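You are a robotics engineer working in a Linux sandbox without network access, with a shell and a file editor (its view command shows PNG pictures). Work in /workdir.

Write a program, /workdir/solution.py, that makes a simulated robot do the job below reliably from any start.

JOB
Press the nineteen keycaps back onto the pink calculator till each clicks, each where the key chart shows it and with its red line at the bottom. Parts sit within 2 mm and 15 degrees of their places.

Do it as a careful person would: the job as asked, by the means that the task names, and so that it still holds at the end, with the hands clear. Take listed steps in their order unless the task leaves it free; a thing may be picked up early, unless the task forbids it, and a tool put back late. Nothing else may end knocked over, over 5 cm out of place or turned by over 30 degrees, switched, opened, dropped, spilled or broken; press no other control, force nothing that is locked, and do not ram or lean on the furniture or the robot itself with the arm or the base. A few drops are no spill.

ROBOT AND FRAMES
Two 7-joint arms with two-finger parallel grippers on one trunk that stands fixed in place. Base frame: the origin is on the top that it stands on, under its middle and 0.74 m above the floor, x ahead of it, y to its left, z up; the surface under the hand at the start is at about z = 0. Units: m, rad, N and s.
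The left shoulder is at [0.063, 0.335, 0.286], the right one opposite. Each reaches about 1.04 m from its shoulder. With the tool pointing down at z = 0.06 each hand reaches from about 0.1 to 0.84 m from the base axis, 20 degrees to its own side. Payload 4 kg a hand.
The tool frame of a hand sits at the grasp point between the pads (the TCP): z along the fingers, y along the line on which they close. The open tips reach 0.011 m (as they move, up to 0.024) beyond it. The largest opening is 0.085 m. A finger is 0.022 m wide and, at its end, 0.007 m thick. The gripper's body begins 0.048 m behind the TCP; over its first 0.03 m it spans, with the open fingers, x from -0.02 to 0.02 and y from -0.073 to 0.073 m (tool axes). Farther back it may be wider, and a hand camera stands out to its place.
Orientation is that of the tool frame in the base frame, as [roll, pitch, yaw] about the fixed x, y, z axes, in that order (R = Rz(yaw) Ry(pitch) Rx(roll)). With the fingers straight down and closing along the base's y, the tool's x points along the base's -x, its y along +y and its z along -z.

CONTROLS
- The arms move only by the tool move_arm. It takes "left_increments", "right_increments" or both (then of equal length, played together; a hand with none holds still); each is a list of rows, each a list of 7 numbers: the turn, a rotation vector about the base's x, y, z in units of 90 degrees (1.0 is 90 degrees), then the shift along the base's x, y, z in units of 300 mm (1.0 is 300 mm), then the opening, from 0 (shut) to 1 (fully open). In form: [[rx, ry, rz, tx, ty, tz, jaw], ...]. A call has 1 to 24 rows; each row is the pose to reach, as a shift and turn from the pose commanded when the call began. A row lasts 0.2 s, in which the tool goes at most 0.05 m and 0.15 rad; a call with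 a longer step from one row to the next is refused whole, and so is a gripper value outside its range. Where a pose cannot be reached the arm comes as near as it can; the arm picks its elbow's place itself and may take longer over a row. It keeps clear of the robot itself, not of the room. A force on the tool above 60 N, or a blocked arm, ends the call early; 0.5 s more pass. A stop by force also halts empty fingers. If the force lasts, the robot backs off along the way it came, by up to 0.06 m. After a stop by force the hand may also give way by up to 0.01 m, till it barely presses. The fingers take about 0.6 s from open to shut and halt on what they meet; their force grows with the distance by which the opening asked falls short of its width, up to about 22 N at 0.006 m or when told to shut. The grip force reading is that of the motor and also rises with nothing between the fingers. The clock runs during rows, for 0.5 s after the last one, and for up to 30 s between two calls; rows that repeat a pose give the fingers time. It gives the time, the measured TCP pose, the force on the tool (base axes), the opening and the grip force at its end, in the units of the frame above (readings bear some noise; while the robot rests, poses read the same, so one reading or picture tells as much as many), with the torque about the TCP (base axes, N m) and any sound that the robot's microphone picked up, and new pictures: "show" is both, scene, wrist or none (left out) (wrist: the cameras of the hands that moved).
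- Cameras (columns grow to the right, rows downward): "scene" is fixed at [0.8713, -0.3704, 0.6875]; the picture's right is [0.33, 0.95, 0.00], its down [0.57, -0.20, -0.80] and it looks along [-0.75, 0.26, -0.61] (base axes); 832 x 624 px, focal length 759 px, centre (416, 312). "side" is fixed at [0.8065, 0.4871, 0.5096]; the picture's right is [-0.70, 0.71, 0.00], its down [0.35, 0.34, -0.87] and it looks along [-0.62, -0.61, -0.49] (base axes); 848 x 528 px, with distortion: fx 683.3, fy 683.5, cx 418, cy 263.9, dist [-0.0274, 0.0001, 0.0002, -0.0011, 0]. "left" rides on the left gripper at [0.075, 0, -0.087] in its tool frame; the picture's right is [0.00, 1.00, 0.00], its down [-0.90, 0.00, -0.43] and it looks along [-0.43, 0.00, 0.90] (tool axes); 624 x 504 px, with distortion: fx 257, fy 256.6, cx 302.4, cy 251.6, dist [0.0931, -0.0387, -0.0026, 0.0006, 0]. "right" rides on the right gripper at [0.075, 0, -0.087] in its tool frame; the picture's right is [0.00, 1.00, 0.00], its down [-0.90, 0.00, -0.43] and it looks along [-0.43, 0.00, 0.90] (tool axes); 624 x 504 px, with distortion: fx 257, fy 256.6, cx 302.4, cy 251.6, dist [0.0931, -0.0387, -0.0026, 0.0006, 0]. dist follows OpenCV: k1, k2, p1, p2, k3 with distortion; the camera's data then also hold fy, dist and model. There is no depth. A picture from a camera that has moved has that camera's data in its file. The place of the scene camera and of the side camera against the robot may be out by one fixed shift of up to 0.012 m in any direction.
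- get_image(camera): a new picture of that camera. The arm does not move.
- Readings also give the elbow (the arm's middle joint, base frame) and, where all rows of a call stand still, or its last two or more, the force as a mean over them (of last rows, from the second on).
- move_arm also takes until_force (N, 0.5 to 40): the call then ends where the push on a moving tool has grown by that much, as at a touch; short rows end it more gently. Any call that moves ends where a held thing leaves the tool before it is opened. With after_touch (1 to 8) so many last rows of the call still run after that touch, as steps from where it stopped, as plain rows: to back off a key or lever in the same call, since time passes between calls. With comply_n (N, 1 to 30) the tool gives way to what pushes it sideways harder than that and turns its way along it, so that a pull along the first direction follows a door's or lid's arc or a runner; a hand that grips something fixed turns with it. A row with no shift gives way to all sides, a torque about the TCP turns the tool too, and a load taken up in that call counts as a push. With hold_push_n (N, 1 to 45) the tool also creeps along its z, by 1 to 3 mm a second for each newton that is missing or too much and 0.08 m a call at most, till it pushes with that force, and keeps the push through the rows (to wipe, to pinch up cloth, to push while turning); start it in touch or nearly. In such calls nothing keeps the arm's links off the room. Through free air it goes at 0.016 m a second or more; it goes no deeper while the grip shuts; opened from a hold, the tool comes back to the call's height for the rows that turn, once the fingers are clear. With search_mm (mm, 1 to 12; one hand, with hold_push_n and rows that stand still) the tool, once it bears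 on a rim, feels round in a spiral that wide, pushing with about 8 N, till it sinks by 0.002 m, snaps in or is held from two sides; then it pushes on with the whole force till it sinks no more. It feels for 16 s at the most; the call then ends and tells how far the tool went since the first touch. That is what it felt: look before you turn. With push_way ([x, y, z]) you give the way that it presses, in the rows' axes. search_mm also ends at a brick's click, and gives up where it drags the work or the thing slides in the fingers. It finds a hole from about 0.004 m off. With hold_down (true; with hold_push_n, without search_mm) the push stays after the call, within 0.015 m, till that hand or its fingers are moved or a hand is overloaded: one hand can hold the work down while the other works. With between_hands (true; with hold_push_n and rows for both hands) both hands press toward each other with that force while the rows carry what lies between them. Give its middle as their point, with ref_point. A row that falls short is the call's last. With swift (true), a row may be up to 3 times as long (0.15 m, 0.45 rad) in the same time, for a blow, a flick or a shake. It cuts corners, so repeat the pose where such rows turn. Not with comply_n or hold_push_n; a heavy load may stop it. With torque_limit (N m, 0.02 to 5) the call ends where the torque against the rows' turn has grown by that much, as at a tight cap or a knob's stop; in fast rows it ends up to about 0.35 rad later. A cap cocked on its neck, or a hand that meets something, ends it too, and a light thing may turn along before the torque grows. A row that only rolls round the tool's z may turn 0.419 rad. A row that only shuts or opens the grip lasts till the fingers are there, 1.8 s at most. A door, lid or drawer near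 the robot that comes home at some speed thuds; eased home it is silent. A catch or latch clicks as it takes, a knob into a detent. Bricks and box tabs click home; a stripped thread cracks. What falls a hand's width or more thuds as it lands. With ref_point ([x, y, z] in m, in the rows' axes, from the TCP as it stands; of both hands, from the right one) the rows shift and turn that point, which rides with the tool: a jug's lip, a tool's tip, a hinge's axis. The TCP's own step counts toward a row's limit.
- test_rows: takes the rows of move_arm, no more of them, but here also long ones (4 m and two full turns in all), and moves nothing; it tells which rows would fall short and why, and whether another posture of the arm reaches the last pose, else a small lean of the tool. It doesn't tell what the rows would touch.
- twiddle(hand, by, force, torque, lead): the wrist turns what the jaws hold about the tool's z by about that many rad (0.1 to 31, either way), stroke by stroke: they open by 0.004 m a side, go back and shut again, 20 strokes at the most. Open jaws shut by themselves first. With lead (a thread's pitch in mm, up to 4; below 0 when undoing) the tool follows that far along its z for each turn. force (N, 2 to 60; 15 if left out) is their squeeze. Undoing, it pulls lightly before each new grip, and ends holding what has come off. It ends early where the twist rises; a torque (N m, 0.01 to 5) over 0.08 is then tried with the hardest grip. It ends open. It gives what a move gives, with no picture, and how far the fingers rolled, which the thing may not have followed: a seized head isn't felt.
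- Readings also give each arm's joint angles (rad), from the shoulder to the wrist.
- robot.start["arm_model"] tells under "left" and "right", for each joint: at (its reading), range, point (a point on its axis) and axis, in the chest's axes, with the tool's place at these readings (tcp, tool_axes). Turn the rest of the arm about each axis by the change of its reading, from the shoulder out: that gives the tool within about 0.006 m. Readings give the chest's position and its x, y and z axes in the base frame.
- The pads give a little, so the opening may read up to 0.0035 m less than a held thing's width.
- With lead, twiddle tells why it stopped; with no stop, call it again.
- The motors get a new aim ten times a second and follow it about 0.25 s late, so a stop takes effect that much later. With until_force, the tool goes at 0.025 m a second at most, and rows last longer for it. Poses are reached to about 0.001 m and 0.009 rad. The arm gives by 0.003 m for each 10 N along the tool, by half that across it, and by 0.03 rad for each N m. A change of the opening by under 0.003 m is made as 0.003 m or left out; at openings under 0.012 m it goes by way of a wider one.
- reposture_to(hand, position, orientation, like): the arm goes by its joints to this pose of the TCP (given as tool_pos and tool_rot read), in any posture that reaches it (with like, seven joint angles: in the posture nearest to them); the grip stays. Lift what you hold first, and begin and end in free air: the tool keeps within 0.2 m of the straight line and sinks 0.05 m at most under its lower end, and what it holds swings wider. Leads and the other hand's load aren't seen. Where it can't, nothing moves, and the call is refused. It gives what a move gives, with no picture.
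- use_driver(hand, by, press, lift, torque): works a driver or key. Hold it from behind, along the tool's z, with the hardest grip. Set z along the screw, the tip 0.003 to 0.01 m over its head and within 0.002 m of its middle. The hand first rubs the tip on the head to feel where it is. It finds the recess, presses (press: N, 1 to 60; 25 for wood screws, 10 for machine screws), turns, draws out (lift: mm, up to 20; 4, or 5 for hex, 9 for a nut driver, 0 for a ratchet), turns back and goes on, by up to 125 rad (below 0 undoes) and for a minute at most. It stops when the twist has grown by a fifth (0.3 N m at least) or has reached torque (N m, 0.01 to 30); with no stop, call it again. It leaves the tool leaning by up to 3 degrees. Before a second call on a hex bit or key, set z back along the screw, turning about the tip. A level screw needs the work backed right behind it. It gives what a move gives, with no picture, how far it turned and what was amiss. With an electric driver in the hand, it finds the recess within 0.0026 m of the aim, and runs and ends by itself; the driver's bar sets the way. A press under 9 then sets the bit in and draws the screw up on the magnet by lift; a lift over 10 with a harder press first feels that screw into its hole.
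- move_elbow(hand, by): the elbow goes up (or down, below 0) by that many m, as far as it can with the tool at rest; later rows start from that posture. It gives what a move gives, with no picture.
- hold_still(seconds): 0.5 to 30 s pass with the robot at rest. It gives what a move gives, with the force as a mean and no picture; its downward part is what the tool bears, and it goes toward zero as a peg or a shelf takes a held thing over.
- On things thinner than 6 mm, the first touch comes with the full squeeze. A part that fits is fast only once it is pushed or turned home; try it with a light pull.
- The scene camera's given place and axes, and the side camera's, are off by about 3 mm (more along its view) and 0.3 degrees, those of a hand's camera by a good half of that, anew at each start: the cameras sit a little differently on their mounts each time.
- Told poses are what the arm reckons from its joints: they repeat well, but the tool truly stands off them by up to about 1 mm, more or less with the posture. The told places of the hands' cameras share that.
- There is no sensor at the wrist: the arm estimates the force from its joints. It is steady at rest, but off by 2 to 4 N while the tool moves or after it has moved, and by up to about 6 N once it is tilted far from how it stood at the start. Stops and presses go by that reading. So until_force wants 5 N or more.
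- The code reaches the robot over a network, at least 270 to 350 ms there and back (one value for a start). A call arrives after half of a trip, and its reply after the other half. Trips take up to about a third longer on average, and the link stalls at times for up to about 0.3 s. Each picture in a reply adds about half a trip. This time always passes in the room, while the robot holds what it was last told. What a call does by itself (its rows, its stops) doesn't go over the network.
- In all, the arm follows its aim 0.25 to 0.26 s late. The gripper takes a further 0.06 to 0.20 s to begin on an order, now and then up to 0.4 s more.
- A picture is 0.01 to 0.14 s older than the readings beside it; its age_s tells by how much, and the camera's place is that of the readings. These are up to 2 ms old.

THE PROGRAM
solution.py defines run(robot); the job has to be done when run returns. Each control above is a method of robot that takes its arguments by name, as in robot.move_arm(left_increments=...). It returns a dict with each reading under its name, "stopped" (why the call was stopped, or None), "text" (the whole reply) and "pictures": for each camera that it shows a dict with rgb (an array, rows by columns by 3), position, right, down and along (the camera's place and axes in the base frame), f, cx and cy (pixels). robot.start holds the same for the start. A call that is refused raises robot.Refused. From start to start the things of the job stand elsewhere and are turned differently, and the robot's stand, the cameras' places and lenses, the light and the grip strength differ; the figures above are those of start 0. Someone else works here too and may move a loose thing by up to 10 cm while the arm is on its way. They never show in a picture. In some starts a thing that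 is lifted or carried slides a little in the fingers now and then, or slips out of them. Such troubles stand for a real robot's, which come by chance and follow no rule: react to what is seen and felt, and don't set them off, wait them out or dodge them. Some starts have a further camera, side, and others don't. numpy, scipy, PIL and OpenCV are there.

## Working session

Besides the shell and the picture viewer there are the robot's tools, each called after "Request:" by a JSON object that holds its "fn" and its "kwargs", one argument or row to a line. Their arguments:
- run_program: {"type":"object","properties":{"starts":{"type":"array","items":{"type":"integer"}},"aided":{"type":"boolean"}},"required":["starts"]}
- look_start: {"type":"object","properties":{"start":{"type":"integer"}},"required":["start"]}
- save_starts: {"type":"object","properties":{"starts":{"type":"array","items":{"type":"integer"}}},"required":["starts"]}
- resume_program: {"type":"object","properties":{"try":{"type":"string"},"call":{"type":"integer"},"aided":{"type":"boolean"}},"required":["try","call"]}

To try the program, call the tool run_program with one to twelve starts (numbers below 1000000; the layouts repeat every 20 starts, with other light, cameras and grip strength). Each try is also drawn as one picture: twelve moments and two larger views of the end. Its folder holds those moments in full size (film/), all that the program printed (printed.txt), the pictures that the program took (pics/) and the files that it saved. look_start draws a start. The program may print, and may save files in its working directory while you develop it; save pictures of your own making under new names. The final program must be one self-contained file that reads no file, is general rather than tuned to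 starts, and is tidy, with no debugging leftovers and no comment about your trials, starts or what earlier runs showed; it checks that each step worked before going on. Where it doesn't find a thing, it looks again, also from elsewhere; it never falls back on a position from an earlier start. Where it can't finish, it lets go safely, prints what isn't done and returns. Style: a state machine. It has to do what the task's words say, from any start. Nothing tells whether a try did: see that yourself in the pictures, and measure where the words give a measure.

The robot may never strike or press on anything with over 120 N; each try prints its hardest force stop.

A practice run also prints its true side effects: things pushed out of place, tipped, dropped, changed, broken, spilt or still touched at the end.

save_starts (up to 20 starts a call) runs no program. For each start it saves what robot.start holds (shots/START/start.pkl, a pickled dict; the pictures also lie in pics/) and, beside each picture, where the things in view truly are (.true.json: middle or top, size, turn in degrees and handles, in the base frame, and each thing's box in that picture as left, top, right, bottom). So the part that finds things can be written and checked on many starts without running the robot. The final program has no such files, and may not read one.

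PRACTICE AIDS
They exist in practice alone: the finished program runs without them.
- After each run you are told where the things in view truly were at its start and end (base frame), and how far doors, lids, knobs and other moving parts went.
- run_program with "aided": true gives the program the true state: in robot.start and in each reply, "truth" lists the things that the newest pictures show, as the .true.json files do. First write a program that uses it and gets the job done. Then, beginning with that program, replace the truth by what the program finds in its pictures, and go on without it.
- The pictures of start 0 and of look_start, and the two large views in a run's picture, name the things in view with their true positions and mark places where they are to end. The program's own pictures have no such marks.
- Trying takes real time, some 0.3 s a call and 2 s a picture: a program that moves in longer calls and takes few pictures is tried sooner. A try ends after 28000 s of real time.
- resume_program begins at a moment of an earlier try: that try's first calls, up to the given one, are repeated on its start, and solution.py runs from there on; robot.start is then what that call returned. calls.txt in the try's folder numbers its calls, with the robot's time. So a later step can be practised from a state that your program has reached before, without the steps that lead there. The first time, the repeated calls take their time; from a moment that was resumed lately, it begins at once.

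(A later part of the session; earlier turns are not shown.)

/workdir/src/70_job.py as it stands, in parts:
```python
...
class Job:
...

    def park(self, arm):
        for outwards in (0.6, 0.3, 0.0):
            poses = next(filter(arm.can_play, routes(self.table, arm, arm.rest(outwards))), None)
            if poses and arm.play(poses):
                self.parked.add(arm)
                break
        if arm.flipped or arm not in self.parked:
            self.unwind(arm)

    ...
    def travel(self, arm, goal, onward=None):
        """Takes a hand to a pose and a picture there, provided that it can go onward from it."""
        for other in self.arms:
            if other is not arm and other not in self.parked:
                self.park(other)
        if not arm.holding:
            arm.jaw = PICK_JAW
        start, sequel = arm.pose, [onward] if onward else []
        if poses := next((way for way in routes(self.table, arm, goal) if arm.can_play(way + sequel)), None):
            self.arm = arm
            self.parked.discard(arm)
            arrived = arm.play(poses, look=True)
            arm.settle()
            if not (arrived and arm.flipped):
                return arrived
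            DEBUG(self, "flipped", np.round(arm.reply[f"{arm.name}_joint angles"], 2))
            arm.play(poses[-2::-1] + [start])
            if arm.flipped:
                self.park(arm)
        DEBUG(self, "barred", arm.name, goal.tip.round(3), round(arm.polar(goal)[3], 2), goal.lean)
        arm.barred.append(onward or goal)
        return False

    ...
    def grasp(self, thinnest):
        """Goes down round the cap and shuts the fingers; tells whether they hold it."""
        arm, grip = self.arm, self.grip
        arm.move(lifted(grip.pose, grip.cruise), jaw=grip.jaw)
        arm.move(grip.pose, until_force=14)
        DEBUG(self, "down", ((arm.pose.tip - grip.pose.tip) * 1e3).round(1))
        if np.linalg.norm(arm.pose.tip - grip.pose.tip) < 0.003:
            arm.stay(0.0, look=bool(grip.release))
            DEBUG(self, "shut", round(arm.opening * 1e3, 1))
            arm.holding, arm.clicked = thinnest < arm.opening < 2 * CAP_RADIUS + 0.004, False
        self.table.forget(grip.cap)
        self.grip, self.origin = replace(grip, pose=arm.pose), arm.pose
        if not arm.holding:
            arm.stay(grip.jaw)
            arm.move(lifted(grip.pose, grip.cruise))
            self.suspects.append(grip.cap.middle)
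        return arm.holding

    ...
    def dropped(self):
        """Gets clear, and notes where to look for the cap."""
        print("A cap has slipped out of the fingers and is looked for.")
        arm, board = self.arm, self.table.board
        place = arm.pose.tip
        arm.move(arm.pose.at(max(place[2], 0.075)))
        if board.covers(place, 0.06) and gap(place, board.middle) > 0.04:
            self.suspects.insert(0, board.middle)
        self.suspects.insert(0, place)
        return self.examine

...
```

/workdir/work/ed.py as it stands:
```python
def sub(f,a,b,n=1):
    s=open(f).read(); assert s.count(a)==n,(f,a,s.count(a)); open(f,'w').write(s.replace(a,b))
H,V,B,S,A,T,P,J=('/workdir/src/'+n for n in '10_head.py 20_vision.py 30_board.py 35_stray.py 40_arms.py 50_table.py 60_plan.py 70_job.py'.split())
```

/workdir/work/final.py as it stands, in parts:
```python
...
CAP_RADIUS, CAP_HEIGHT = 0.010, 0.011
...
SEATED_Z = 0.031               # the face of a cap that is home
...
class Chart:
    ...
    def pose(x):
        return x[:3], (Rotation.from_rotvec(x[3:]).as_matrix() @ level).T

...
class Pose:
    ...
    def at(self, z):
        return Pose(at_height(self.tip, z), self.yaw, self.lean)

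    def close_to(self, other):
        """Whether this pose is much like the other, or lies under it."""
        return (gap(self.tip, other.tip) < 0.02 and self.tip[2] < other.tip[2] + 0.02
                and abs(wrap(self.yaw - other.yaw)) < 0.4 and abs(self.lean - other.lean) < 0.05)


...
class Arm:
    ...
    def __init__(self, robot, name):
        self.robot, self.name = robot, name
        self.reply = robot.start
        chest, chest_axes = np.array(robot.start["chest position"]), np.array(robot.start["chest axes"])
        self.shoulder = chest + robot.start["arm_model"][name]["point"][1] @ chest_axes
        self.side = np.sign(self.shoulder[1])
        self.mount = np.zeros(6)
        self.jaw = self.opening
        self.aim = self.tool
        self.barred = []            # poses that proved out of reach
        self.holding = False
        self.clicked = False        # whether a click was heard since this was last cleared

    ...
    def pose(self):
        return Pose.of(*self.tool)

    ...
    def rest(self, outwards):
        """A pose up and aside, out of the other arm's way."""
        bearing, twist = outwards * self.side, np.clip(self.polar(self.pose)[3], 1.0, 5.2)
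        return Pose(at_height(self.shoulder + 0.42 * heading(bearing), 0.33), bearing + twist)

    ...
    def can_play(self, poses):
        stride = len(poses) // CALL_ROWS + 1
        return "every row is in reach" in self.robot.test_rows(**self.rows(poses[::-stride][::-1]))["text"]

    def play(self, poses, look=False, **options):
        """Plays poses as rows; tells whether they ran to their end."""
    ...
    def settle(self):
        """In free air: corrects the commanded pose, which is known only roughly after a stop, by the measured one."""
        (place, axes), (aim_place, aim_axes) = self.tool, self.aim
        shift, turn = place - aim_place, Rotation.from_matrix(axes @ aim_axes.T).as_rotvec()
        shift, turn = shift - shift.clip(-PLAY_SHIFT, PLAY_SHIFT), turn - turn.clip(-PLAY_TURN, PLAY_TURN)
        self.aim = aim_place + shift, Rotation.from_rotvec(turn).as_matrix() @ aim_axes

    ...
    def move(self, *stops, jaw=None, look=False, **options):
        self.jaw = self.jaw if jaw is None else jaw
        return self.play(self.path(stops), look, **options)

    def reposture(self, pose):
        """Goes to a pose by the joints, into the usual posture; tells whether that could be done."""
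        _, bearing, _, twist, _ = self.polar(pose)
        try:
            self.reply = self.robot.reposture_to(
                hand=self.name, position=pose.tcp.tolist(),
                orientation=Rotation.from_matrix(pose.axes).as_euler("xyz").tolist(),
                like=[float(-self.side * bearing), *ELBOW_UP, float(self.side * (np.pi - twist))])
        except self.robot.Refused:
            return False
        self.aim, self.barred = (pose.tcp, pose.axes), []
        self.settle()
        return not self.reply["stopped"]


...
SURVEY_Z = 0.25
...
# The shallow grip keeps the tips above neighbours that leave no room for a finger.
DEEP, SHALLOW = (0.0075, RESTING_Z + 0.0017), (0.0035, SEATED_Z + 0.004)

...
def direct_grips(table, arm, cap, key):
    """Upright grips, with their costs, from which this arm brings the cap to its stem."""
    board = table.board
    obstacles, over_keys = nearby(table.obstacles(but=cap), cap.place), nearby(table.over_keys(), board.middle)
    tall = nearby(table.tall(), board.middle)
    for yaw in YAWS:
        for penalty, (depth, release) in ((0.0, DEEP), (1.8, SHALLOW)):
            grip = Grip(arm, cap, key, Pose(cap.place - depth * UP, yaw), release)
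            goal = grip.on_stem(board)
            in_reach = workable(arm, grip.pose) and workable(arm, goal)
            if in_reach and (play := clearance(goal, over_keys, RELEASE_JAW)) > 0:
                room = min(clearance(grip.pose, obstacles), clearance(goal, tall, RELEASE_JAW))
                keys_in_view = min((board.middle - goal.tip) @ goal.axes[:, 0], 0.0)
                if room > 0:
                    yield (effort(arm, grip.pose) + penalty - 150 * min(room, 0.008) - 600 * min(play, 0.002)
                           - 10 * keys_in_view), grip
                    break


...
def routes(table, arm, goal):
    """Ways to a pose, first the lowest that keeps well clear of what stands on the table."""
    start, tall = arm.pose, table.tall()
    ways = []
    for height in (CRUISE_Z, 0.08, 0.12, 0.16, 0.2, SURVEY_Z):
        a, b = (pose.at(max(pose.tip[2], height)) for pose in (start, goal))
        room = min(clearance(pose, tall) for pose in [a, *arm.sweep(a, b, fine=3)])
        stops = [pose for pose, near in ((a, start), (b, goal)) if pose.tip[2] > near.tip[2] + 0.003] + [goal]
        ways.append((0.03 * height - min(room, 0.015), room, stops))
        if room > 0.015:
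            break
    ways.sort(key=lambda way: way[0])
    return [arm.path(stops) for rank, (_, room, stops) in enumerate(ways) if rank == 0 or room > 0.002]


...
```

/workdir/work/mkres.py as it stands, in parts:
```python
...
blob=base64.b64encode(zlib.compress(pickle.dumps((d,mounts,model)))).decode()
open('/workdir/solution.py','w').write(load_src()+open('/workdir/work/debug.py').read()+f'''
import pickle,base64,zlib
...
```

```bash
cd /workdir; cat src/10_head.py src/50_table.py work/debug.py; cat work/t62.py; cat work/odd.py
```

```text
"""Puts the nineteen keycaps back on the pink calculator, as the key chart shows them.

The hand cameras read the key chart, find the caps and the keyboard and map what stands in the
way. A state machine (Job) then takes one cap at a time, and checks each step before the next:

    get_ready > survey > read_chart > find_keyboard > choose
    choose > approach > pick > carry > line_up > lower > check_seat > press > choose
    choose > calibrate > choose                 before a hand takes its first cap
    pick, carry, line_up > set_down > choose    where a cap needs another grip or the other hand
    dropped > examine > choose                  where a cap has slipped or is not where expected
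    choose > rescue or drag                     for a cap that does not lie face up on the table
    choose > search > choose                    where caps are missing
    choose > inspect > finish                   once all caps have clicked
"""
from collections import Counter
from dataclasses import dataclass, replace
from itertools import chain, islice, product

import cv2
import numpy as np
from scipy.optimize import least_squares, linear_sum_assignment
from scipy.spatial import cKDTree
from scipy.spatial.transform import Rotation

# The keys (m).
ROWS, COLS = 4, 5
KEYS = ROWS * COLS
CAP_RADIUS, CAP_HEIGHT = 0.010, 0.011
RIM_RADIUS = 0.0095            # the gold rim of a cap's face
LINE_DROP = 0.0054             # the red line below the middle of the face
KEY_PITCH = 0.027
DECK_Z = 0.014                 # the calculator's top between its keys
HOUSING_Z = 0.020              # the top of a key's housing
STEM_Z = 0.023                 # the middle of a stem
RESTING_Z = 0.0321             # the face of a cap that rests on its stem
SEATED_Z = 0.031               # the face of a cap that is home

# The calculator's body, from the middle of its keys (m).
BOARD_FRONT, BOARD_BACK, BOARD_SIDE = -0.059, 0.102, 0.075
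DISPLAY_FRONT, DISPLAY_Z = 0.058, 0.036

# The chart (m).
CHART_PITCH = 0.030
CHART_HALF_WIDTH = 0.080
CHART_SCALE = 1.57             # its print against that of the caps

UP = np.array([0.0, 0.0, 1.0])


def wrap(angle):
    return (angle + np.pi) % (2 * np.pi) - np.pi


def unit(vectors):
    return vectors / (np.linalg.norm(vectors, axis=-1, keepdims=True) + 1e-12)


def heading(angle):
    return np.array([np.cos(angle), np.sin(angle), 0.0])


def spin(angle):
    c, s = np.cos(angle), np.sin(angle)
    return np.array([[c, -s, 0.0], [s, c, 0.0], [0.0, 0.0, 1.0]])


def at_height(point, z):
    return np.array([point[0], point[1], z])


def ring(middle, radius, count=12):
    return [middle + radius * heading(angle) for angle in np.linspace(0, 2 * np.pi, count, endpoint=False)]


def gap(a, b):
    """Distance between two places as seen from above."""
    return float(np.hypot(a[0] - b[0], a[1] - b[1]))


# ---------------------------------------------------------------------------------------------
# What is known of the table, and the room that a hand needs on it
# ---------------------------------------------------------------------------------------------

PICK_JAW, RELEASE_JAW = 0.030, 0.026
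PAD_HALF_WIDTH = 0.011
SURVEYED_AREA, SPREAD = ((0.0, -0.40), (0.60, 0.52)), 0.43

# A cap that is home: its rim with some play, and its whole shell for fingers that reach down beside it.
CAP_RIM = np.array(ring(SEATED_Z * UP, CAP_RADIUS + 0.0012))
CAP_SHELL = np.vstack([ring((SEATED_Z - down) * UP, share * CAP_RADIUS, round(32 * share))
                       for share, down in ((0.25, 0), (0.5, 0), (0.75, 0), (1, 0), (1, 0.003), (1, 0.006))])


def marked(points, margin):
    """Obstacles are rows of x, y, z and the distance to keep from that point."""
    points = np.reshape(points, (-1, 3))
    return np.c_[points, np.full(len(points), margin)]


def patch(origin, along, across, step):
    """Points on a rectangle, given by a corner and its two sides."""
    a, b = (np.linspace(0, 1, int(np.linalg.norm(side) / step) + 2) for side in (along, across))
    return origin + a[:, None, None] * along + b[None, :, None] * across


def robot_body(arms):
    """The feet of the arms, and the mast between them with its bracket."""
    feet = [ring(at_height(arm.shoulder, z), 0.047) for arm in arms for z in (0.03, 0.1, 0.2, 0.3)]
    mast = [ring(np.array([x, 0.0, z]), radius) for x, z, radius in (
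        (0.0, 0.04, 0.048), (0.0, 0.1, 0.04), (-0.02, 0.15, 0.018), (-0.04, 0.2, 0.018), (-0.07, 0.3, 0.018))]
    bracket = patch(np.array([0.01, -0.026, 0.1]), np.array([0.06, 0, 0]), np.array([0, 0.052, 0]), 0.015)
    return np.vstack([marked(feet, 0.015), marked(mast, 0.004), marked(bracket, -0.0002)])


def beyond_hand(pose, obstacles, jaw):
    """For each part of the hand and each obstacle: how far this lies behind it, before it, beside it and under it."""
    half = jaw / 2
    rear, front, side, foot = np.array([                 # towards the camera, sideways, above the tips
        (-0.011, 0.011, half + 0.0075, 0.0),             # pads
        (-0.014, 0.014, half + 0.016, 0.020),            # fingers
        (-0.020, 0.020, half + 0.034, 0.037),
        (-0.020, 0.020, 0.068, 0.060),
        (-0.040, 0.040, 0.045, 0.085),                   # body
        (0.000, 0.100, 0.025, 0.088),                    # camera
        (-0.048, 0.098, 0.048, 0.150)]).T[:, :, None]    # wrist
    x, y, z = ((obstacles[:, :3] - pose.tip) @ pose.axes).T
    return rear - x, x - front, np.abs(y) - side, foot + z


def clearance(pose, obstacles, jaw=PICK_JAW):
    """The room to spare round the hand at this pose, and on its way there along the fingers."""
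    behind, before, beside, under = beyond_hand(pose, obstacles, jaw)
    outside = np.maximum([np.maximum(behind, before), beside, under], 0.0)
    return float((np.linalg.norm(outside, axis=0).min(0) - obstacles[:, 3]).min(initial=1.0))


def plunges(pose, obstacles, jaw, asides):
    """How far, up to 0.01, the hand can advance along its fingers after each of these shifts towards its camera."""
    behind, before, beside, under = beyond_hand(pose, obstacles, jaw)
    near = np.maximum.reduce([behind + asides.min(), before - asides.max(), beside, under - 0.01]) < obstacles[:, 3]
    margin = obstacles[np.nonzero(near)[1], 3]
    along = np.maximum(behind[near] + asides[:, None], before[near] - asides[:, None])
    off = np.hypot(along.clip(0), beside[near].clip(0))
    return np.where(off < margin, under[near] - np.sqrt(np.abs(margin ** 2 - off ** 2)), 0.01).min(1, initial=0.01)


def in_sight(pose, target, obstacles):
    """Whether nothing tall stands between the hand's camera and the target."""
    line = pose.tip + pose.axes @ CAMERA - target
    offsets = obstacles[obstacles[:, 2] > 0.045, :3] - target
    feet = (offsets @ line / (line @ line)).clip(0, 1)[:, None] * line
    return np.linalg.norm(offsets - feet, axis=1).min(initial=1.0) > 0.016


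class Table:
    """What the pictures have shown so far."""

    def __init__(self, arms):
        self.chart = None
        self.board = None
        self.mounted = set()        # keys whose cap is home
        self.loose = []             # caps that lie face up on the table
        self.strays = []            # caps that lie in some other way
        self.spots = []             # places where caps have lain, so where the table is bare and level
        self.standing = np.zeros((0, 3))
        self.robot = robot_body(arms)
        self.area = np.array(SURVEYED_AREA)     # the corners of the area over which the hands may look round

    def take_in(self, calculator):
        """Widens the area to as far beside the calculator as its caps and its chart may lie."""
        self.area[:, 1] = min(self.area[0, 1], calculator[1] - SPREAD), max(self.area[1, 1], calculator[1] + SPREAD)

    def holds(self, point, margin=0.0):
        return bool(np.all((self.area[0] - margin < point[:2]) & (point[:2] < self.area[1] + margin)))

    def tall(self, but=None):
        """The obstacles that a travelling hand may meet."""
        parts = [self.robot, marked(self.standing, 0.007), marked(self.standing * [1, 1, 0.4], 0.003),
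                 marked([stray.middle for stray in self.strays if stray is not but], CAP_RADIUS + 0.003)]
        if self.chart:
            up, left, _ = self.chart.axes
            corner = self.chart.origin - 0.056 * up - CHART_HALF_WIDTH * left
            parts.append(marked(patch(corner, 0.146 * up, 2 * CHART_HALF_WIDTH * left, 0.008), 0.004))
        return np.vstack(parts)

    def over_keys(self, but=None):
        """The obstacles for a hand that sets a cap on its stem, or reaches for one that lies among the keys."""
        shape = CAP_SHELL if but is not None and self.board.covers(but.middle) else CAP_RIM
        return np.vstack([self.tall(but), marked(self.board.keys(0.0)[list(self.mounted), None] + shape, 0.0002)])

    def obstacles(self, but=None):
        """All obstacles but one cap."""
        along, across = spin(self.board.yaw).T[:2]
        corner = self.board.middle - BOARD_SIDE * across + HOUSING_Z * UP
        width, slope = 2 * BOARD_SIDE * across, (BOARD_BACK - DISPLAY_FRONT) * along + (DISPLAY_Z - HOUSING_Z) * UP
        deck = patch(corner + BOARD_FRONT * along, (DISPLAY_FRONT - BOARD_FRONT) * along, width, 0.008)
        display = patch(corner + DISPLAY_FRONT * along, slope, width, 0.008)
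        caps = [at_height(cap.place, CAP_RADIUS) for cap in self.loose if cap is not but]
        return np.vstack([self.over_keys(but), marked(deck, 0.002), marked(display, 0.002),
                          marked(self.board.keys(STEM_Z), 0.003), marked(caps, CAP_RADIUS + 0.0015)])

    def note_board(self, view):
        sighting = find_board(view, self.chart, self.board)
        if sighting:
            if self.board is None:
                self.mounted = {key for key, cap in sighting.caps.items() if sighting.board.bears(cap, key)}
            self.board = sighting.board
            self.mounted -= set(sighting.stems)
            margin = np.where(self.standing[:, 2] < DISPLAY_Z + 0.015, 0.015, -0.005)
            self.standing = self.standing[~self.board.covers(self.standing, margin)]
        return sighting

    def lying(self, view):
        """The caps that the view shows face up on the table."""
        return [cap for cap in find_caps(view, self.chart, CAP_HEIGHT)
                if abs(rim_height(view, cap.place) - CAP_HEIGHT) < 0.06 * view.position[2]
                and not self.board.covers(view.on_level(view.pixels(cap.place), SEATED_Z)[0], -0.008)]

    def seated(self, view):
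        """The caps that the view shows plainly where they were pressed home."""
        return [cap for cap in find_caps(view, self.chart, SEATED_Z)
                if cap.key in self.mounted and cap.fit > 0.88 and self.board.bears(cap, cap.key)]

    def strays_in(self, views):
        """The caps in the views that neither lie face up on the table nor are home."""
        caps = [cap for view in views for cap in self.lying(view) + self.seated(view)]
        places = [cap.place for cap in sorted(caps, key=lambda cap: -cap.detail)]
        faces = [place for i, place in enumerate(places) if all(gap(place, other) > 0.01 for other in places[:i])]
        strays = find_strays([Clues(view, self.board, faces) for view in views], self.board, self.mounted)
        return [stray for stray in strays if stray.normal[2] < 0.85
                or all(np.linalg.norm(stray.middle - cap.middle) > 0.007 for cap in self.loose)]

    def note_caps(self, view):
        for cap in self.lying(view):
            apart = np.linalg.norm(self.standing[:, :2] - cap.place[:2], axis=1) >= 0.026
            self.standing = self.standing[apart | (self.standing[:, 2] >= 0.04)]
            there = [old for old in self.loose if gap(old.place, cap.place) < 0.014]
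            if there and there[0].detail > 1.15 * cap.detail and gap(there[0].place, cap.place) < 0.006:
                continue
            self.loose = [old for old in self.loose if gap(old.place, cap.place) >= 0.014
                          and not (old.key == cap.key and old.sure and cap.sure)] + [cap]
            if all(gap(spot, cap.place) > 0.015 for spot in self.spots):
                self.spots.append(at_height(cap.place, 0.0))

    def forget(self, cap):
        self.loose = [other for other in self.loose if other is not cap]
        self.strays = [other for other in self.strays if other is not cap]

    def complete(self):
        """Whether each cap is known to be somewhere."""
        return len({cap.key for cap in self.loose if cap.sure} | self.mounted) + len(self.strays) >= KEYS

    def wanted(self):
        """The loose caps paired with the bare keys that they are most like."""
        keys = [key for key in range(KEYS) if key not in self.mounted]
        if not self.loose or not keys:
            return []
        caps, columns = linear_sum_assignment([cap.fits[keys] for cap in self.loose], maximize=True)
        pairs = [(self.loose[i], self.loose[i].key if self.loose[i].sure else keys[j]) for i, j in zip(caps, columns)]
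        return [(cap, key) for cap, key in pairs if key in keys]




def DEBUG(job, *what):
    job = JOB[0] = job or JOB[0]
    a = job.arm
    g = job.grip
    r = a.reply
    with open("debug.txt", "a") as f:
        print(f"{r['time']:6.1f}", a.name[0], *what, "|", f"#{PICS[0]}", (a.pose.tip * 1e3).round(1), f"tw{a.polar(a.pose)[3]:.2f} q7 {r[a.name + '_joint angles'][6]:.2f} ln{a.pose.lean:.2f} op{a.opening * 1e3:.1f}",
              f"key {g.key} {'R' if not g.release else 'S' if g.release == SHALLOW[1] else 'D'}" if g else "", len(job.table.loose), len(job.table.mounted), r["stopped"] or "", "SHORT" if "out of reach" in r["text"] else "", [k for k in r if k.startswith("heard")] and r.get("heard") or "", file=f)


class Enough(Exception):
    pass


LIMIT = 1800
PICS, JOB = [0], [None]
_run = run


def run(robot):
    class Counted:
        start, Refused = robot.start, robot.Refused

        def __getattr__(self, name):
            def call(**kw):
                r = getattr(robot, name)(**kw)
                PICS[0] += len(r.get("pictures") or {})
                if r.get("time", 0) > LIMIT:
                    raise Enough
                if name == "test_rows" and "every row is in reach" not in r["text"]:
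                    with open("debug.txt", "a") as f:
                        print("   0.0 - test", r["text"].split("(", 1)[-1][:110], "|", file=f)
                return r
            return call
    try:
        _run(Counted())
    except Enough:
        print("time cap")
    finally:
        import pickle
        t = JOB[0].table
        pickle.dump(dict(standing=t.standing, board=t.board and (t.board.middle, t.board.yaw), mounted=t.mounted, area=t.area, spots=t.spots,
                         chart=t.chart and (t.chart.origin, t.chart.axes), loose=[(c.place, c.yaw, c.fits, c.detail) for c in t.loose],
                         strays=[(s.middle, s.normal) for s in t.strays], mounts={a.name: a.mount for a in JOB[0].arms}), open("table.pkl", "wb"))
import glob,re,numpy as np,sys
rows=[];pr=[]
for p in sorted(glob.glob('/workdir/runs/0[23]*/debug.txt')):
    if p.split('/')[-2][:3] not in sys.argv[1:]: continue
    last=None
    for l in open(p):
        if '|' not in l or ' - test' in l: continue
        w=l.split(); m=re.search(r'#\d+ \[(.*?)\]',l); xyz=np.array(m.group(1).split(),float)
        if w[2]=='down': last=xyz
        if w[2]=='shut' and re.search(r'key \d+ S',l):
            sh=np.array([63,335 if w[1]=='l' else -335])
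            rows.append((p.split('/')[-2],w[1],np.linalg.norm(xyz[:2]-sh),last[2],xyz[2],float(w[3])))
        if w[2]=='press' and 'True' in l and w[3]!='|': pr.append((p.split('/')[-2],w[1],xyz[2]))
print(len(rows),'shallow picks; failed',sum(r[5]<10 for r in rows))
print('fails',[(r[0][-2:],r[1],int(r[2]),float(r[3])) for r in rows if r[5]<10])
print('70 ok',[(r[1],int(r[2]),float(r[3]),float(r[4]),r[5]) for r in rows if r[5]>10 and r[0]=='033_start70'])
ok=np.array([r[2:] for r in rows if r[5]>10]); print('ok z',np.percentile(ok[:,1],[5,50,95,100]),'dist',np.percentile(ok[:,0],[5,50,75,95]))
for a in 'lr':
    d={}
    for r in pr:
        if r[1]==a: d.setdefault(r[0],[]).append(r[2])
    print(a,' '.join(f'{k[-2:]}:{np.median(v):.1f}' for k,v in d.items()))
import sys,re,glob
# prints non-routine lines of debug.txt
NEXT={'get_ready':['survey'],'survey':['read_chart'],'read_chart':['find_keyboard'],'find_keyboard':['choose'],'calibrate':['choose'],'choose':['approach','calibrate','inspect'],'approach':['pick'],'pick':['carry'],'carry':['line_up'],'line_up':['lower'],'lower':['check_seat'],'check_seat':['press'],'press':['choose']}
def odd(path,maxn=60):
    prev=None;out=[];last=None
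    for l in open(path):
        if ' - test' in l or ' barred ' in l: continue
        l=l.rstrip(); w=l.split(); tag=w[2]
        show=False
        if w[3]=='|':
            if prev and tag not in NEXT.get(prev,[]): show=True; l=l.replace(tag,prev+'>'+tag,1)
            if prev in('search',) or tag=='search': show=prev=='choose' and last!='search'; 
            if prev=='set_down' and tag=='choose' or (prev,tag)==('pick','set_down') and ' R ' in l: show=False
            if tag!='choose': last=tag
            prev=tag
        elif tag=='held' and 'None' in l: show=True
        elif tag=='rests':
            T=eval(l.split('rests')[1].split('|')[0]); show=not T or T[0][0]<0.88 or T[0][1]>1.0 or abs(T[0][2])>6
        elif tag=='held':
            m=re.match(r'.*held (\S+) (\S+) \[\s*(\S+)\s+(\S+)\s*\] (\S+)',l); f,x,y,a=map(float,m.groups()[1:])
            show=f<0.85 or max(abs(x),abs(y))>1.25 or abs(a)>5
        elif tag=='miss':
            m=re.findall(r'-?\d+\.\d*',l.split('|')[0].split('miss')[1]); show=not m or max(abs(float(x)) for x in m)>1.15
        elif tag=='down':
            m=re.findall(r'-?\d+\.\d*',l.split('|')[0].split('down')[1]); show=max(abs(float(x)) for x in m)>1.2 or 'stopped' in l
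        elif tag=='settle':
            m=re.findall(r'-?\d+\.\d*',l.split('|')[0].split('settle')[1]); show=max(abs(float(x)) for x in m[:3])>1.3
        elif tag=='reposture': show=float(w[0])>20
        elif tag=='shut': show=not 19<float(w[3])<21
        elif tag=='fit': show='False' in l or float(w[5])<=0
        elif tag=='press': show='0.005 True' not in l
        elif tag=='mount': show='mount 3 [' not in l
        elif tag=='final':
            T=eval(l.split('final')[1].split('|')[0]); l=f"{w[0]} final n={len(T)} wrong={[t for t in T if t[0]!=t[1]]} maxoff={max(t[2] for t in T)} maxturn={max(abs(t[3]) for t in T)}"; show=True
        else: show=True
        if show or 'SHORT' in l: out.append(re.sub(r' +',' ',re.sub(r'q7 \S+ |ln-?0.0[01] ','',l))[:170])
    print('==',path.split('/')[-2],len(out))
    print('\n'.join(out[:maxn]))
n=int(sys.argv[2]) if len(sys.argv)>2 else 40
for p in sorted(glob.glob(f'/workdir/runs/{sys.argv[1]}*/debug.txt')): odd(p,n)
```

```bash
cd /workdir; cp -r src src_v7; ls runs | tail -22; grep -n -B12 -m1 "meet the other arm" runs/033_start70/debug.txt | cut -c1-200; grep -c "meet the other arm" runs/03[23]*/debug.txt; grep -n "SHORT" runs/033_start70/debug.txt | cut -c1-200 | head
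```

```text
031_start72
031_start75
032_start80
032_start81
032_start82
032_start83
032_start84
032_start85
032_start86
032_start87
032_start88
032_start89
032_start90
032_start91
033_start48
033_start68
033_start70
033_start75
033_start76
033_start88
033_start89
033_start90
238- 370.5 r settle [-0.1  0.3  1.2] [-0.004  0.002  0.001] | #73 [211.6  31.7  49.2] tw5.15 q7 0.94 ln0.00 op19.8 key 7 D 9 10   
239- 370.5 r line_up | #73 [211.6  31.7  49.2] tw5.15 q7 0.94 ln0.00 op19.8 key 7 D 9 10   
240- 370.5 r held 7 0.98 [ 0.4 -0.7] 0.5 | #73 [211.6  31.7  49.2] tw5.15 q7 0.94 ln0.00 op19.8 key 7 D 9 10   
241- 370.5 r lower | #73 [211.6  31.7  49.2] tw5.15 q7 0.94 ln0.00 op19.8 key 7 D 9 10   
242- 374.0 r held 7 0.98 [-0.1  0.4] -0.2 | #74 [211.4  31.9  27.4] tw5.14 q7 0.90 ln0.00 op19.8 key 7 D 9 10   
243- 374.0 r miss 0.5 | #74 [211.4  31.9  27.4] tw5.14 q7 0.90 ln0.00 op19.8 key 7 D 9 10   
244- 377.2 r check_seat | #75 [211.3  31.6  48.3] tw5.14 q7 0.93 ln0.00 op25.6 key 7 D 9 10   
245- 377.2 r rests [(0.97, 0.2, 1), (0.97, 0.2, 1)] | #75 [211.3  31.6  48.3] tw5.14 q7 0.93 ln0.00 op25.6 key 7 D 9 10   
246- 377.2 r press | #75 [211.3  31.6  48.3] tw5.14 q7 0.93 ln0.00 op25.6 key 7 D 9 10   
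247- 381.8 r press 0.005 True | #75 [211.3  32.4  30.6] tw5.14 q7 0.90 ln-0.00 op0.0 key 7 D 9 10   snap
248- 382.8 r choose | #75 [211.   32.   48.1] tw5.13 q7 0.92 ln0.00 op0.0 key 7 D 9 11   
249- 382.8 r approach | #75 [211.   32.   48.1] tw5.13 q7 0.92 ln0.00 op0.0 key 5 D 9 11   
250:   0.0 - test row 18: the arm would meet the other arm; short by 0.015 m and 0.052 rad; another posture of the arm reaches t |
runs/032_start80/debug.txt:0
runs/032_start81/debug.txt:30
runs/032_start82/debug.txt:0
runs/032_start83/debug.txt:1
runs/032_start84/debug.txt:2
runs/032_start85/debug.txt:0
runs/032_start86/debug.txt:0
runs/032_start87/debug.txt:0
runs/032_start88/debug.txt:3
runs/032_start89/debug.txt:0
runs/032_start90/debug.txt:15
runs/032_start91/debug.txt:2
runs/033_start48/debug.txt:4
runs/033_start68/debug.txt:4
runs/033_start70/debug.txt:169
runs/033_start75/debug.txt:0
runs/033_start76/debug.txt:0
runs/033_start88/debug.txt:4
runs/033_start89/debug.txt:11
runs/033_start90/debug.txt:6
512: 503.9 r settle [0. 0. 0.] [0. 0. 0.] | #84 [174.  323.1  51. ] tw1.48 q7 -1.90 ln0.00 op30.1 key 10 S 8 12  SHORT 
513: 503.9 r choose | #84 [174.  323.1  51. ] tw1.48 q7 -1.90 ln0.00 op30.1 key 10 S 8 12  SHORT 
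514: 503.9 r approach | #84 [174.  323.1  51. ] tw1.48 q7 -1.90 ln0.00 op30.1 key 10 S 8 12  SHORT 
```

```bash
cd /workdir; sed -n 250,530p runs/033_start70/debug.txt | sed -E 's/ +/ /g; s/q7 \S+ //' | grep -v "barred" | awk '{k=$3" "$4" "$5" "$6" "$7" "$8" "$9" "$10; if ($2=="-") {if (k==last) {n++; next}} if (n) print "   x" n; n=0; last=k; print}' | cut -c1-150 | tail -48; grep -B3 -A3 -m1 "meet the other arm" runs/032_start81/debug.txt | cut -c1-160;  grep "meet the other arm" runs/032_start{81,90}/debug.txt | sed -E 's/;.*//' | sort | uniq -c
```

```text
   x4
 483.4 r choose | #83 [173.9 323.2 48.8] tw1.48 ln0.00 op25.0 key 10 S 8 12 
 483.4 r approach | #83 [173.9 323.2 48.8] tw1.48 ln0.00 op25.0 key 10 S 8 12 
 0.0 - test row 1: the arm would meet the other arm; short by 0.038 m and 0.0 rad; another posture of the arm reaches the |
   x4
 483.4 r choose | #83 [173.9 323.2 48.8] tw1.48 ln0.00 op25.0 key 10 S 8 12 
 483.4 r approach | #83 [173.9 323.2 48.8] tw1.48 ln0.00 op25.0 key 10 S 8 12 
 0.0 - test row 1: the arm would meet the other arm; short by 0.038 m and 0.0 rad; another posture of the arm reaches the |
   x4
 483.4 r choose | #83 [173.9 323.2 48.8] tw1.48 ln0.00 op25.0 key 10 S 8 12 
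 483.4 r approach | #83 [173.9 323.2 48.8] tw1.48 ln0.00 op25.0 key 10 S 8 12 
 0.0 - test row 1: the arm would meet the other arm; short by 0.038 m and 0.0 rad; another posture of the arm reaches the |
   x4
 483.4 r choose | #83 [173.9 323.2 48.8] tw1.48 ln0.00 op25.0 key 10 S 8 12 
 483.4 r approach | #83 [173.9 323.2 48.8] tw1.48 ln0.00 op25.0 key 10 S 8 12 
 0.0 - test row 1: the arm would meet the other arm; short by 0.038 m and 0.0 rad; another posture of the arm reaches the |
   x4
 483.4 r choose | #83 [173.9 323.2 48.8] tw1.48 ln0.00 op25.0 key 10 S 8 12 
 483.4 r approach | #83 [173.9 323.2 48.8] tw1.48 ln0.00 op25.0 key 10 S 8 12 
 0.0 - test row 1: the arm would meet the other arm; short by 0.038 m and 0.0 rad; another posture of the arm reaches the |
   x4
 483.4 r choose | #83 [173.9 323.2 48.8] tw1.48 ln0.00 op25.0 key 10 S 8 12 
 483.4 r approach | #83 [173.9 323.2 48.8] tw1.48 ln0.00 op25.0 key 10 S 8 12 
 0.0 - test row 1: the arm would meet the other arm; short by 0.038 m and 0.0 rad; another posture of the arm reaches the |
   x4
 483.4 r choose | #83 [173.9 323.2 48.8] tw1.48 ln0.00 op25.0 key 10 S 8 12 
 483.4 r approach | #83 [173.9 323.2 48.8] tw1.48 ln0.00 op25.0 key 10 S 8 12 
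 0.0 - test row 1: the arm would meet the other arm; short by 0.038 m and 0.0 rad; another posture of the arm reaches the |
   x2
 503.9 r settle [0. 0. 0.] [0. 0. 0.] | #84 [174. 323.1 51. ] tw1.48 ln0.00 op30.1 key 10 S 8 12 SHORT 
 503.9 r choose | #84 [174. 323.1 51. ] tw1.48 ln0.00 op30.1 key 10 S 8 12 SHORT 
 503.9 r approach | #84 [174. 323.1 51. ] tw1.48 ln0.00 op30.1 key 10 S 8 12 SHORT 
 0.0 - test row 1: the arm would meet the other arm; short by 0.04 m and 0.0 rad; another posture of the arm reaches the l |
   x1
 509.9 r settle [ 0.4 0.5 -0.3] [-0.001 0.001 0.002] | #85 [279. 209.8 47.7] tw4.05 ln0.00 op30.1 key 10 S 8 12 
 509.9 r pick | #85 [279. 209.8 47.7] tw4.05 ln0.00 op30.1 key 10 S 8 12 
 514.1 r down [-0.4 0.6 0. ] | #85 [279.2 209.1 7.5] tw4.05 ln-0.00 op30.1 key 10 S 8 12 
 515.8 r shut 19.8 | #86 [279.2 209. 7.7] tw4.05 ln-0.00 op19.8 key 10 S 8 12 
 515.8 r held 10 0.97 [ 0.5 -0.4] 0.1 | #86 [279.2 209. 7.7] tw4.05 ln-0.00 op19.8 key 10 S 7 12 
 517.1 r carry | #86 [279.1 209.2 47.4] tw4.04 ln-0.00 op19.8 key 10 S 7 12 
 517.1 r fit True True 2.0 | #86 [279.1 209.2 47.4] tw4.04 ln-0.00 op19.8 key 10 S 7 12 
 519.7 r settle [-0.4 -0.2 -0.1] [ 0. -0.001 0.003] | #87 [205.4 40.8 48. ] tw3.94 ln-0.00 op19.8 key 10 S 7 12 
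 519.7 r line_up | #87 [205.4 40.8 48. ] tw3.94 ln-0.00 op19.8 key 10 S 7 12 
 519.7 r held 10 0.96 [-0.1 0.1] -0.3 | #87 [205.4 40.8 48. ] tw3.94 ln-0.00 op19.8 key 10 S 7 12 
 519.7 r lower | #87 [205.4 40.8 48. ] tw3.94 ln-0.00 op19.8 key 10 S 7 12 
 523.7 r held 10 0.96 [-0.1 -0.3] 0.0 | #88 [184.4 86.6 31.1] tw3.86 ln-0.00 op19.8 key 10 S 7 12 
 523.7 r miss 0.7 | #88 [184.4 86.6 31.1] tw3.86 ln-0.00 op19.8 key 10 S 7 12 
 526.8 r check_seat | #89 [184.4 86.4 47.5] tw3.86 ln-0.00 op25.6 key 10 S 7 12 
 438.1 r press 0.005 True | #88 [224.9  80.   30.8] tw1.79 q7 -1.98 ln0.00 op0.0 key 5 D 6 13   snap
 439.1 r choose | #88 [224.   79.4  47.5] tw1.78 q7 -1.97 ln0.00 op0.0 key 5 D 6 14   
 439.1 r approach | #88 [224.   79.4  47.5] tw1.78 q7 -1.97 ln0.00 op0.0 key 7 D 6 14   
   0.0 - test row 7: the arm would meet the other arm; short by 0.031 m and 0.07 rad; another posture of the arm reaches the |
   0.0 - test row 7: the arm would meet the other arm; short by 0.012 m and 0.035 rad; another posture of the arm reaches th |
   0.0 - test row 9: the arm would meet the other arm; short by 0.042 m and 0.105 rad; another posture of the arm reaches th |
   0.0 - test row 8: the arm would meet the other arm; short by 0.035 m and 0.087 rad; another posture of the arm reaches th |
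      6 runs/032_start81/debug.txt:   0.0 - test row 10: the arm would meet the other arm
      1 runs/032_start81/debug.txt:   0.0 - test row 11: the arm would meet the other arm
      3 runs/032_start81/debug.txt:   0.0 - test row 13: the arm would meet the other arm
      1 runs/032_start81/debug.txt:   0.0 - test row 5: the arm would meet the other arm
      7 runs/032_start81/debug.txt:   0.0 - test row 7: the arm would meet the other arm
      5 runs/032_start81/debug.txt:   0.0 - test row 8: the arm would meet the other arm
      7 runs/032_start81/debug.txt:   0.0 - test row 9: the arm would meet the other arm
      1 runs/032_start90/debug.txt:   0.0 - test row 10: the arm would meet the other arm
      1 runs/032_start90/debug.txt:   0.0 - test row 11: the arm would meet the other arm
      1 runs/032_start90/debug.txt:   0.0 - test row 12: the arm would meet the other arm
      1 runs/032_start90/debug.txt:   0.0 - test row 13: the arm would meet the other arm
     10 runs/032_start90/debug.txt:   0.0 - test row 2: the arm would meet the other arm
      1 runs/032_start90/debug.txt:   0.0 - test row 9: the arm would meet the other arm
```

```bash
cd /workdir/work; cat > e70.py <<'EOF'
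from ed import *
sub(P,"(0.0035, SEATED_Z + 0.004)","(0.004, SEATED_Z + 0.0045)")
sub(P,"((0.0, DEEP), (1.8, SHALLOW)):","((0.0, DEEP), (1.8, np.add(SHALLOW, arm.deeper))):")
sub(A,"""        self.barred = []            # poses that proved out of reach
""","""        self.trail = []             # the poses by which the hand came to where it works
        self.barred = []            # poses that proved out of reach
        self.deeper = 0.0           # what a shallow grip has to add, as the tips stand higher than they read
""")
sub(A,"""    def reposture(self, pose):
""",'''    def back_out(self, height):
        """Goes back as the hand came till it has room to rise to this height; tells whether it had to."""
        before = len(self.trail)
        while self.trail and not self.can_play([self.pose.above(height)]):
            self.trail, last = self.trail[:-4], self.trail[-4:]
            self.move(*(pose.above(self.pose.tip[2]) for pose in last[::-1]))
        return len(self.trail) < before

    def reposture(self, pose):
''')
sub(A,"""    def close_to(self, other):
""","""    def above(self, z):
        return self.at(max(self.tip[2], z))

    def close_to(self, other):
""")
sub(A,"self.aim, self.barred = (pose.tcp, pose.axes), []","self.aim, self.trail, self.barred = (pose.tcp, pose.axes), [], []")
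sub(P,"a, b = (pose.at(max(pose.tip[2], height)) for pose in (start, goal))","a, b = start.above(height), goal.above(height)")
sub(J,"arm.move(arm.pose.at(max(place[2], 0.075)))","arm.move(arm.pose.above(0.075))")
sub(J,"""    def park(self, arm):
        for outwards in (0.6, 0.3, 0.0):
            poses = next(filter(arm.can_play, routes(self.table, arm, arm.rest(outwards))), None)
            if poses and arm.play(poses):
                self.parked.add(arm)
                break
""",'''    def way_to(self, arm, goal, onward=None):
        """Poses by which a hand can go to the goal and onward, or None; a hand that is hemmed in backs out first."""
        for way in routes(self.table, arm, goal):
            if arm.can_play(way + [onward] if onward else way):
                return way
        return self.way_to(arm, goal, onward) if arm.back_out(SURVEY_Z) else None

    def park(self, arm):
        for outwards in (0.6, 0.3, 0.0):
            if (poses := self.way_to(arm, arm.rest(outwards))) and arm.play(poses):
                self.parked.add(arm)
                break
        arm.trail = []
''')
sub(J,"""        start, sequel = arm.pose, [onward] if onward else []
        if poses := next((way for way in routes(self.table, arm, goal) if arm.can_play(way + sequel)), None):
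            self.arm = arm
            self.parked.discard(arm)
            arrived = arm.play(poses, look=True)
            arm.settle()
            if not (arrived and arm.flipped):
                return arrived
""","""        if poses := self.way_to(arm, goal, onward):
            self.arm, start, trail, arm.trail = arm, arm.pose, arm.trail, []
            self.parked.discard(arm)
            arrived = arm.play(poses, look=True)
            arm.settle()
            if not (arrived and arm.flipped):
                arm.trail = trail + [start] + poses if arrived else []
                return arrived
""")
sub(J,"""            arm.holding, arm.clicked = thinnest < arm.opening < 2 * CAP_RADIUS + 0.004, False
""","""            arm.holding, arm.clicked = thinnest < arm.opening < 2 * CAP_RADIUS + 0.004, False
            if grip.release and not arm.holding and arm.pose.tip[2] > grip.pose.tip[2] + 0.0012:
                arm.deeper = min(arm.deeper + 0.0006, 0.0012)
""")
sub('/workdir/work/debug.py',"g.release == SHALLOW[1]","g.release >= SHALLOW[1]")
EOF
PYTHONPATH=. python3 e70.py; cd ..; grep -n "def travel" -A26 src/70_job.py; grep "shut" runs/033_start70/debug.txt | grep " S " | sed -E 's/ +/ /g' | cut -c1-110 | head -20
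```

```text
74:    def travel(self, arm, goal, onward=None):
75-        """Takes a hand to a pose and a picture there, provided that it can go onward from it."""
76-        for other in self.arms:
77-            if other is not arm and other not in self.parked:
78-                self.park(other)
79-        if not arm.holding:
80-            arm.jaw = PICK_JAW
81-        if poses := self.way_to(arm, goal, onward):
82-            self.arm, start, trail, arm.trail = arm, arm.pose, arm.trail, []
83-            self.parked.discard(arm)
84-            arrived = arm.play(poses, look=True)
85-            arm.settle()
86-            if not (arrived and arm.flipped):
87-                arm.trail = trail + [start] + poses if arrived else []
88-                return arrived
89-            DEBUG(self, "flipped", np.round(arm.reply[f"{arm.name}_joint angles"], 2))
90-            arm.play(poses[-2::-1] + [start])
91-            if arm.flipped:
92-                self.park(arm)
93-        DEBUG(self, "barred", arm.name, goal.tip.round(3), round(arm.polar(goal)[3], 2), goal.lean)
94-        arm.barred.append(onward or goal)
95-        return False
96-
97-    def ranked(self, options):
98-        """The choices of (cost, arm, choice), the cheapest first; a change of arms costs more."""
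99-        options = sorted(options, key=lambda option: option[0] + 1.5 * (option[1] is not self.arm))
100-        return [choice for _, _, choice in options]
 95.3 l shut 19.8 | #21 [233.3 149.7 7.7] tw4.75 q7 -1.05 ln-0.00 op19.8 key 2 S 18 2 
 256.5 l shut 0.0 | #52 [ 209.6 -199.2 9.8] tw3.13 q7 -0.08 ln0.00 op0.0 key 12 S 12 8 
 515.8 r shut 19.8 | #86 [279.2 209. 7.7] tw4.05 q7 0.29 ln-0.00 op19.8 key 10 S 8 12 
 565.3 l shut 0.0 | #93 [ 222. -196.4 9.8] tw2.85 q7 0.15 ln0.00 op0.0 key 12 S 7 13 
 604.4 l shut 19.5 | #99 [ 285.9 -148.1 7.6] tw0.87 q7 1.79 ln0.00 op19.5 key 14 S 7 13 
 728.7 l shut 19.5 | #115 [ 228.3 -150.6 8. ] tw3.07 q7 0.05 ln0.00 op19.5 key 12 S 5 15 
 816.5 l shut 19.5 | #132 [ 177.8 -136.5 7.9] tw1.59 q7 1.09 ln0.00 op19.5 key 8 S 4 15 
 840.8 l shut 0.0 | #137 [ 332.3 -135.4 10.1] tw0.79 q7 1.86 ln0.00 op0.0 key 16 S 3 16 
 929.1 l shut 0.0 | #151 [ 336.6 -124.7 10. ] tw1.29 q7 1.42 ln0.00 op0.0 key 16 S 3 16 
 976.8 l shut 0.0 | #159 [ 337.1 -127.4 9.9] tw1.29 q7 1.44 ln-0.00 op0.0 key 16 S 3 16 
1009.9 l shut 0.0 | #164 [ 255.9 -196.7 9.9] tw2.53 q7 0.41 ln-0.00 op0.0 key 18 S 3 16 
1042.9 l shut 19.5 | #169 [ 255.5 -196.2 7.4] tw2.53 q7 0.39 ln0.00 op19.5 key 18 S 3 16 
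1072.0 l shut 19.5 | #174 [ 341. -135.7 7.4] tw5.23 q7 -1.77 ln-0.00 op19.5 key 16 S 2 17 
1100.5 l shut 19.8 | #179 [235.5 148.1 7.1] tw5.53 q7 -1.60 ln-0.00 op19.8 key 16 S 2 17 
1138.4 r shut 19.8 | #184 [154.4 154.8 7.2] tw0.97 q7 -1.97 ln-0.00 op19.8 key 6 S 2 17 
1170.9 r shut 19.8 | #190 [236.3 148.2 7.9] tw4.80 q7 1.09 ln-0.00 op19.8 key 16 S 1 18 
1254.7 l shut 19.5 | #204 [393.6 387.5 7.1] tw5.35 q7 -1.33 ln0.00 op19.5 key 12 S 1 19 
1286.9 l shut 19.8 | #209 [235.9 149.1 7.8] tw1.08 q7 1.20 ln0.01 op19.8 key 12 S 1 19 
```

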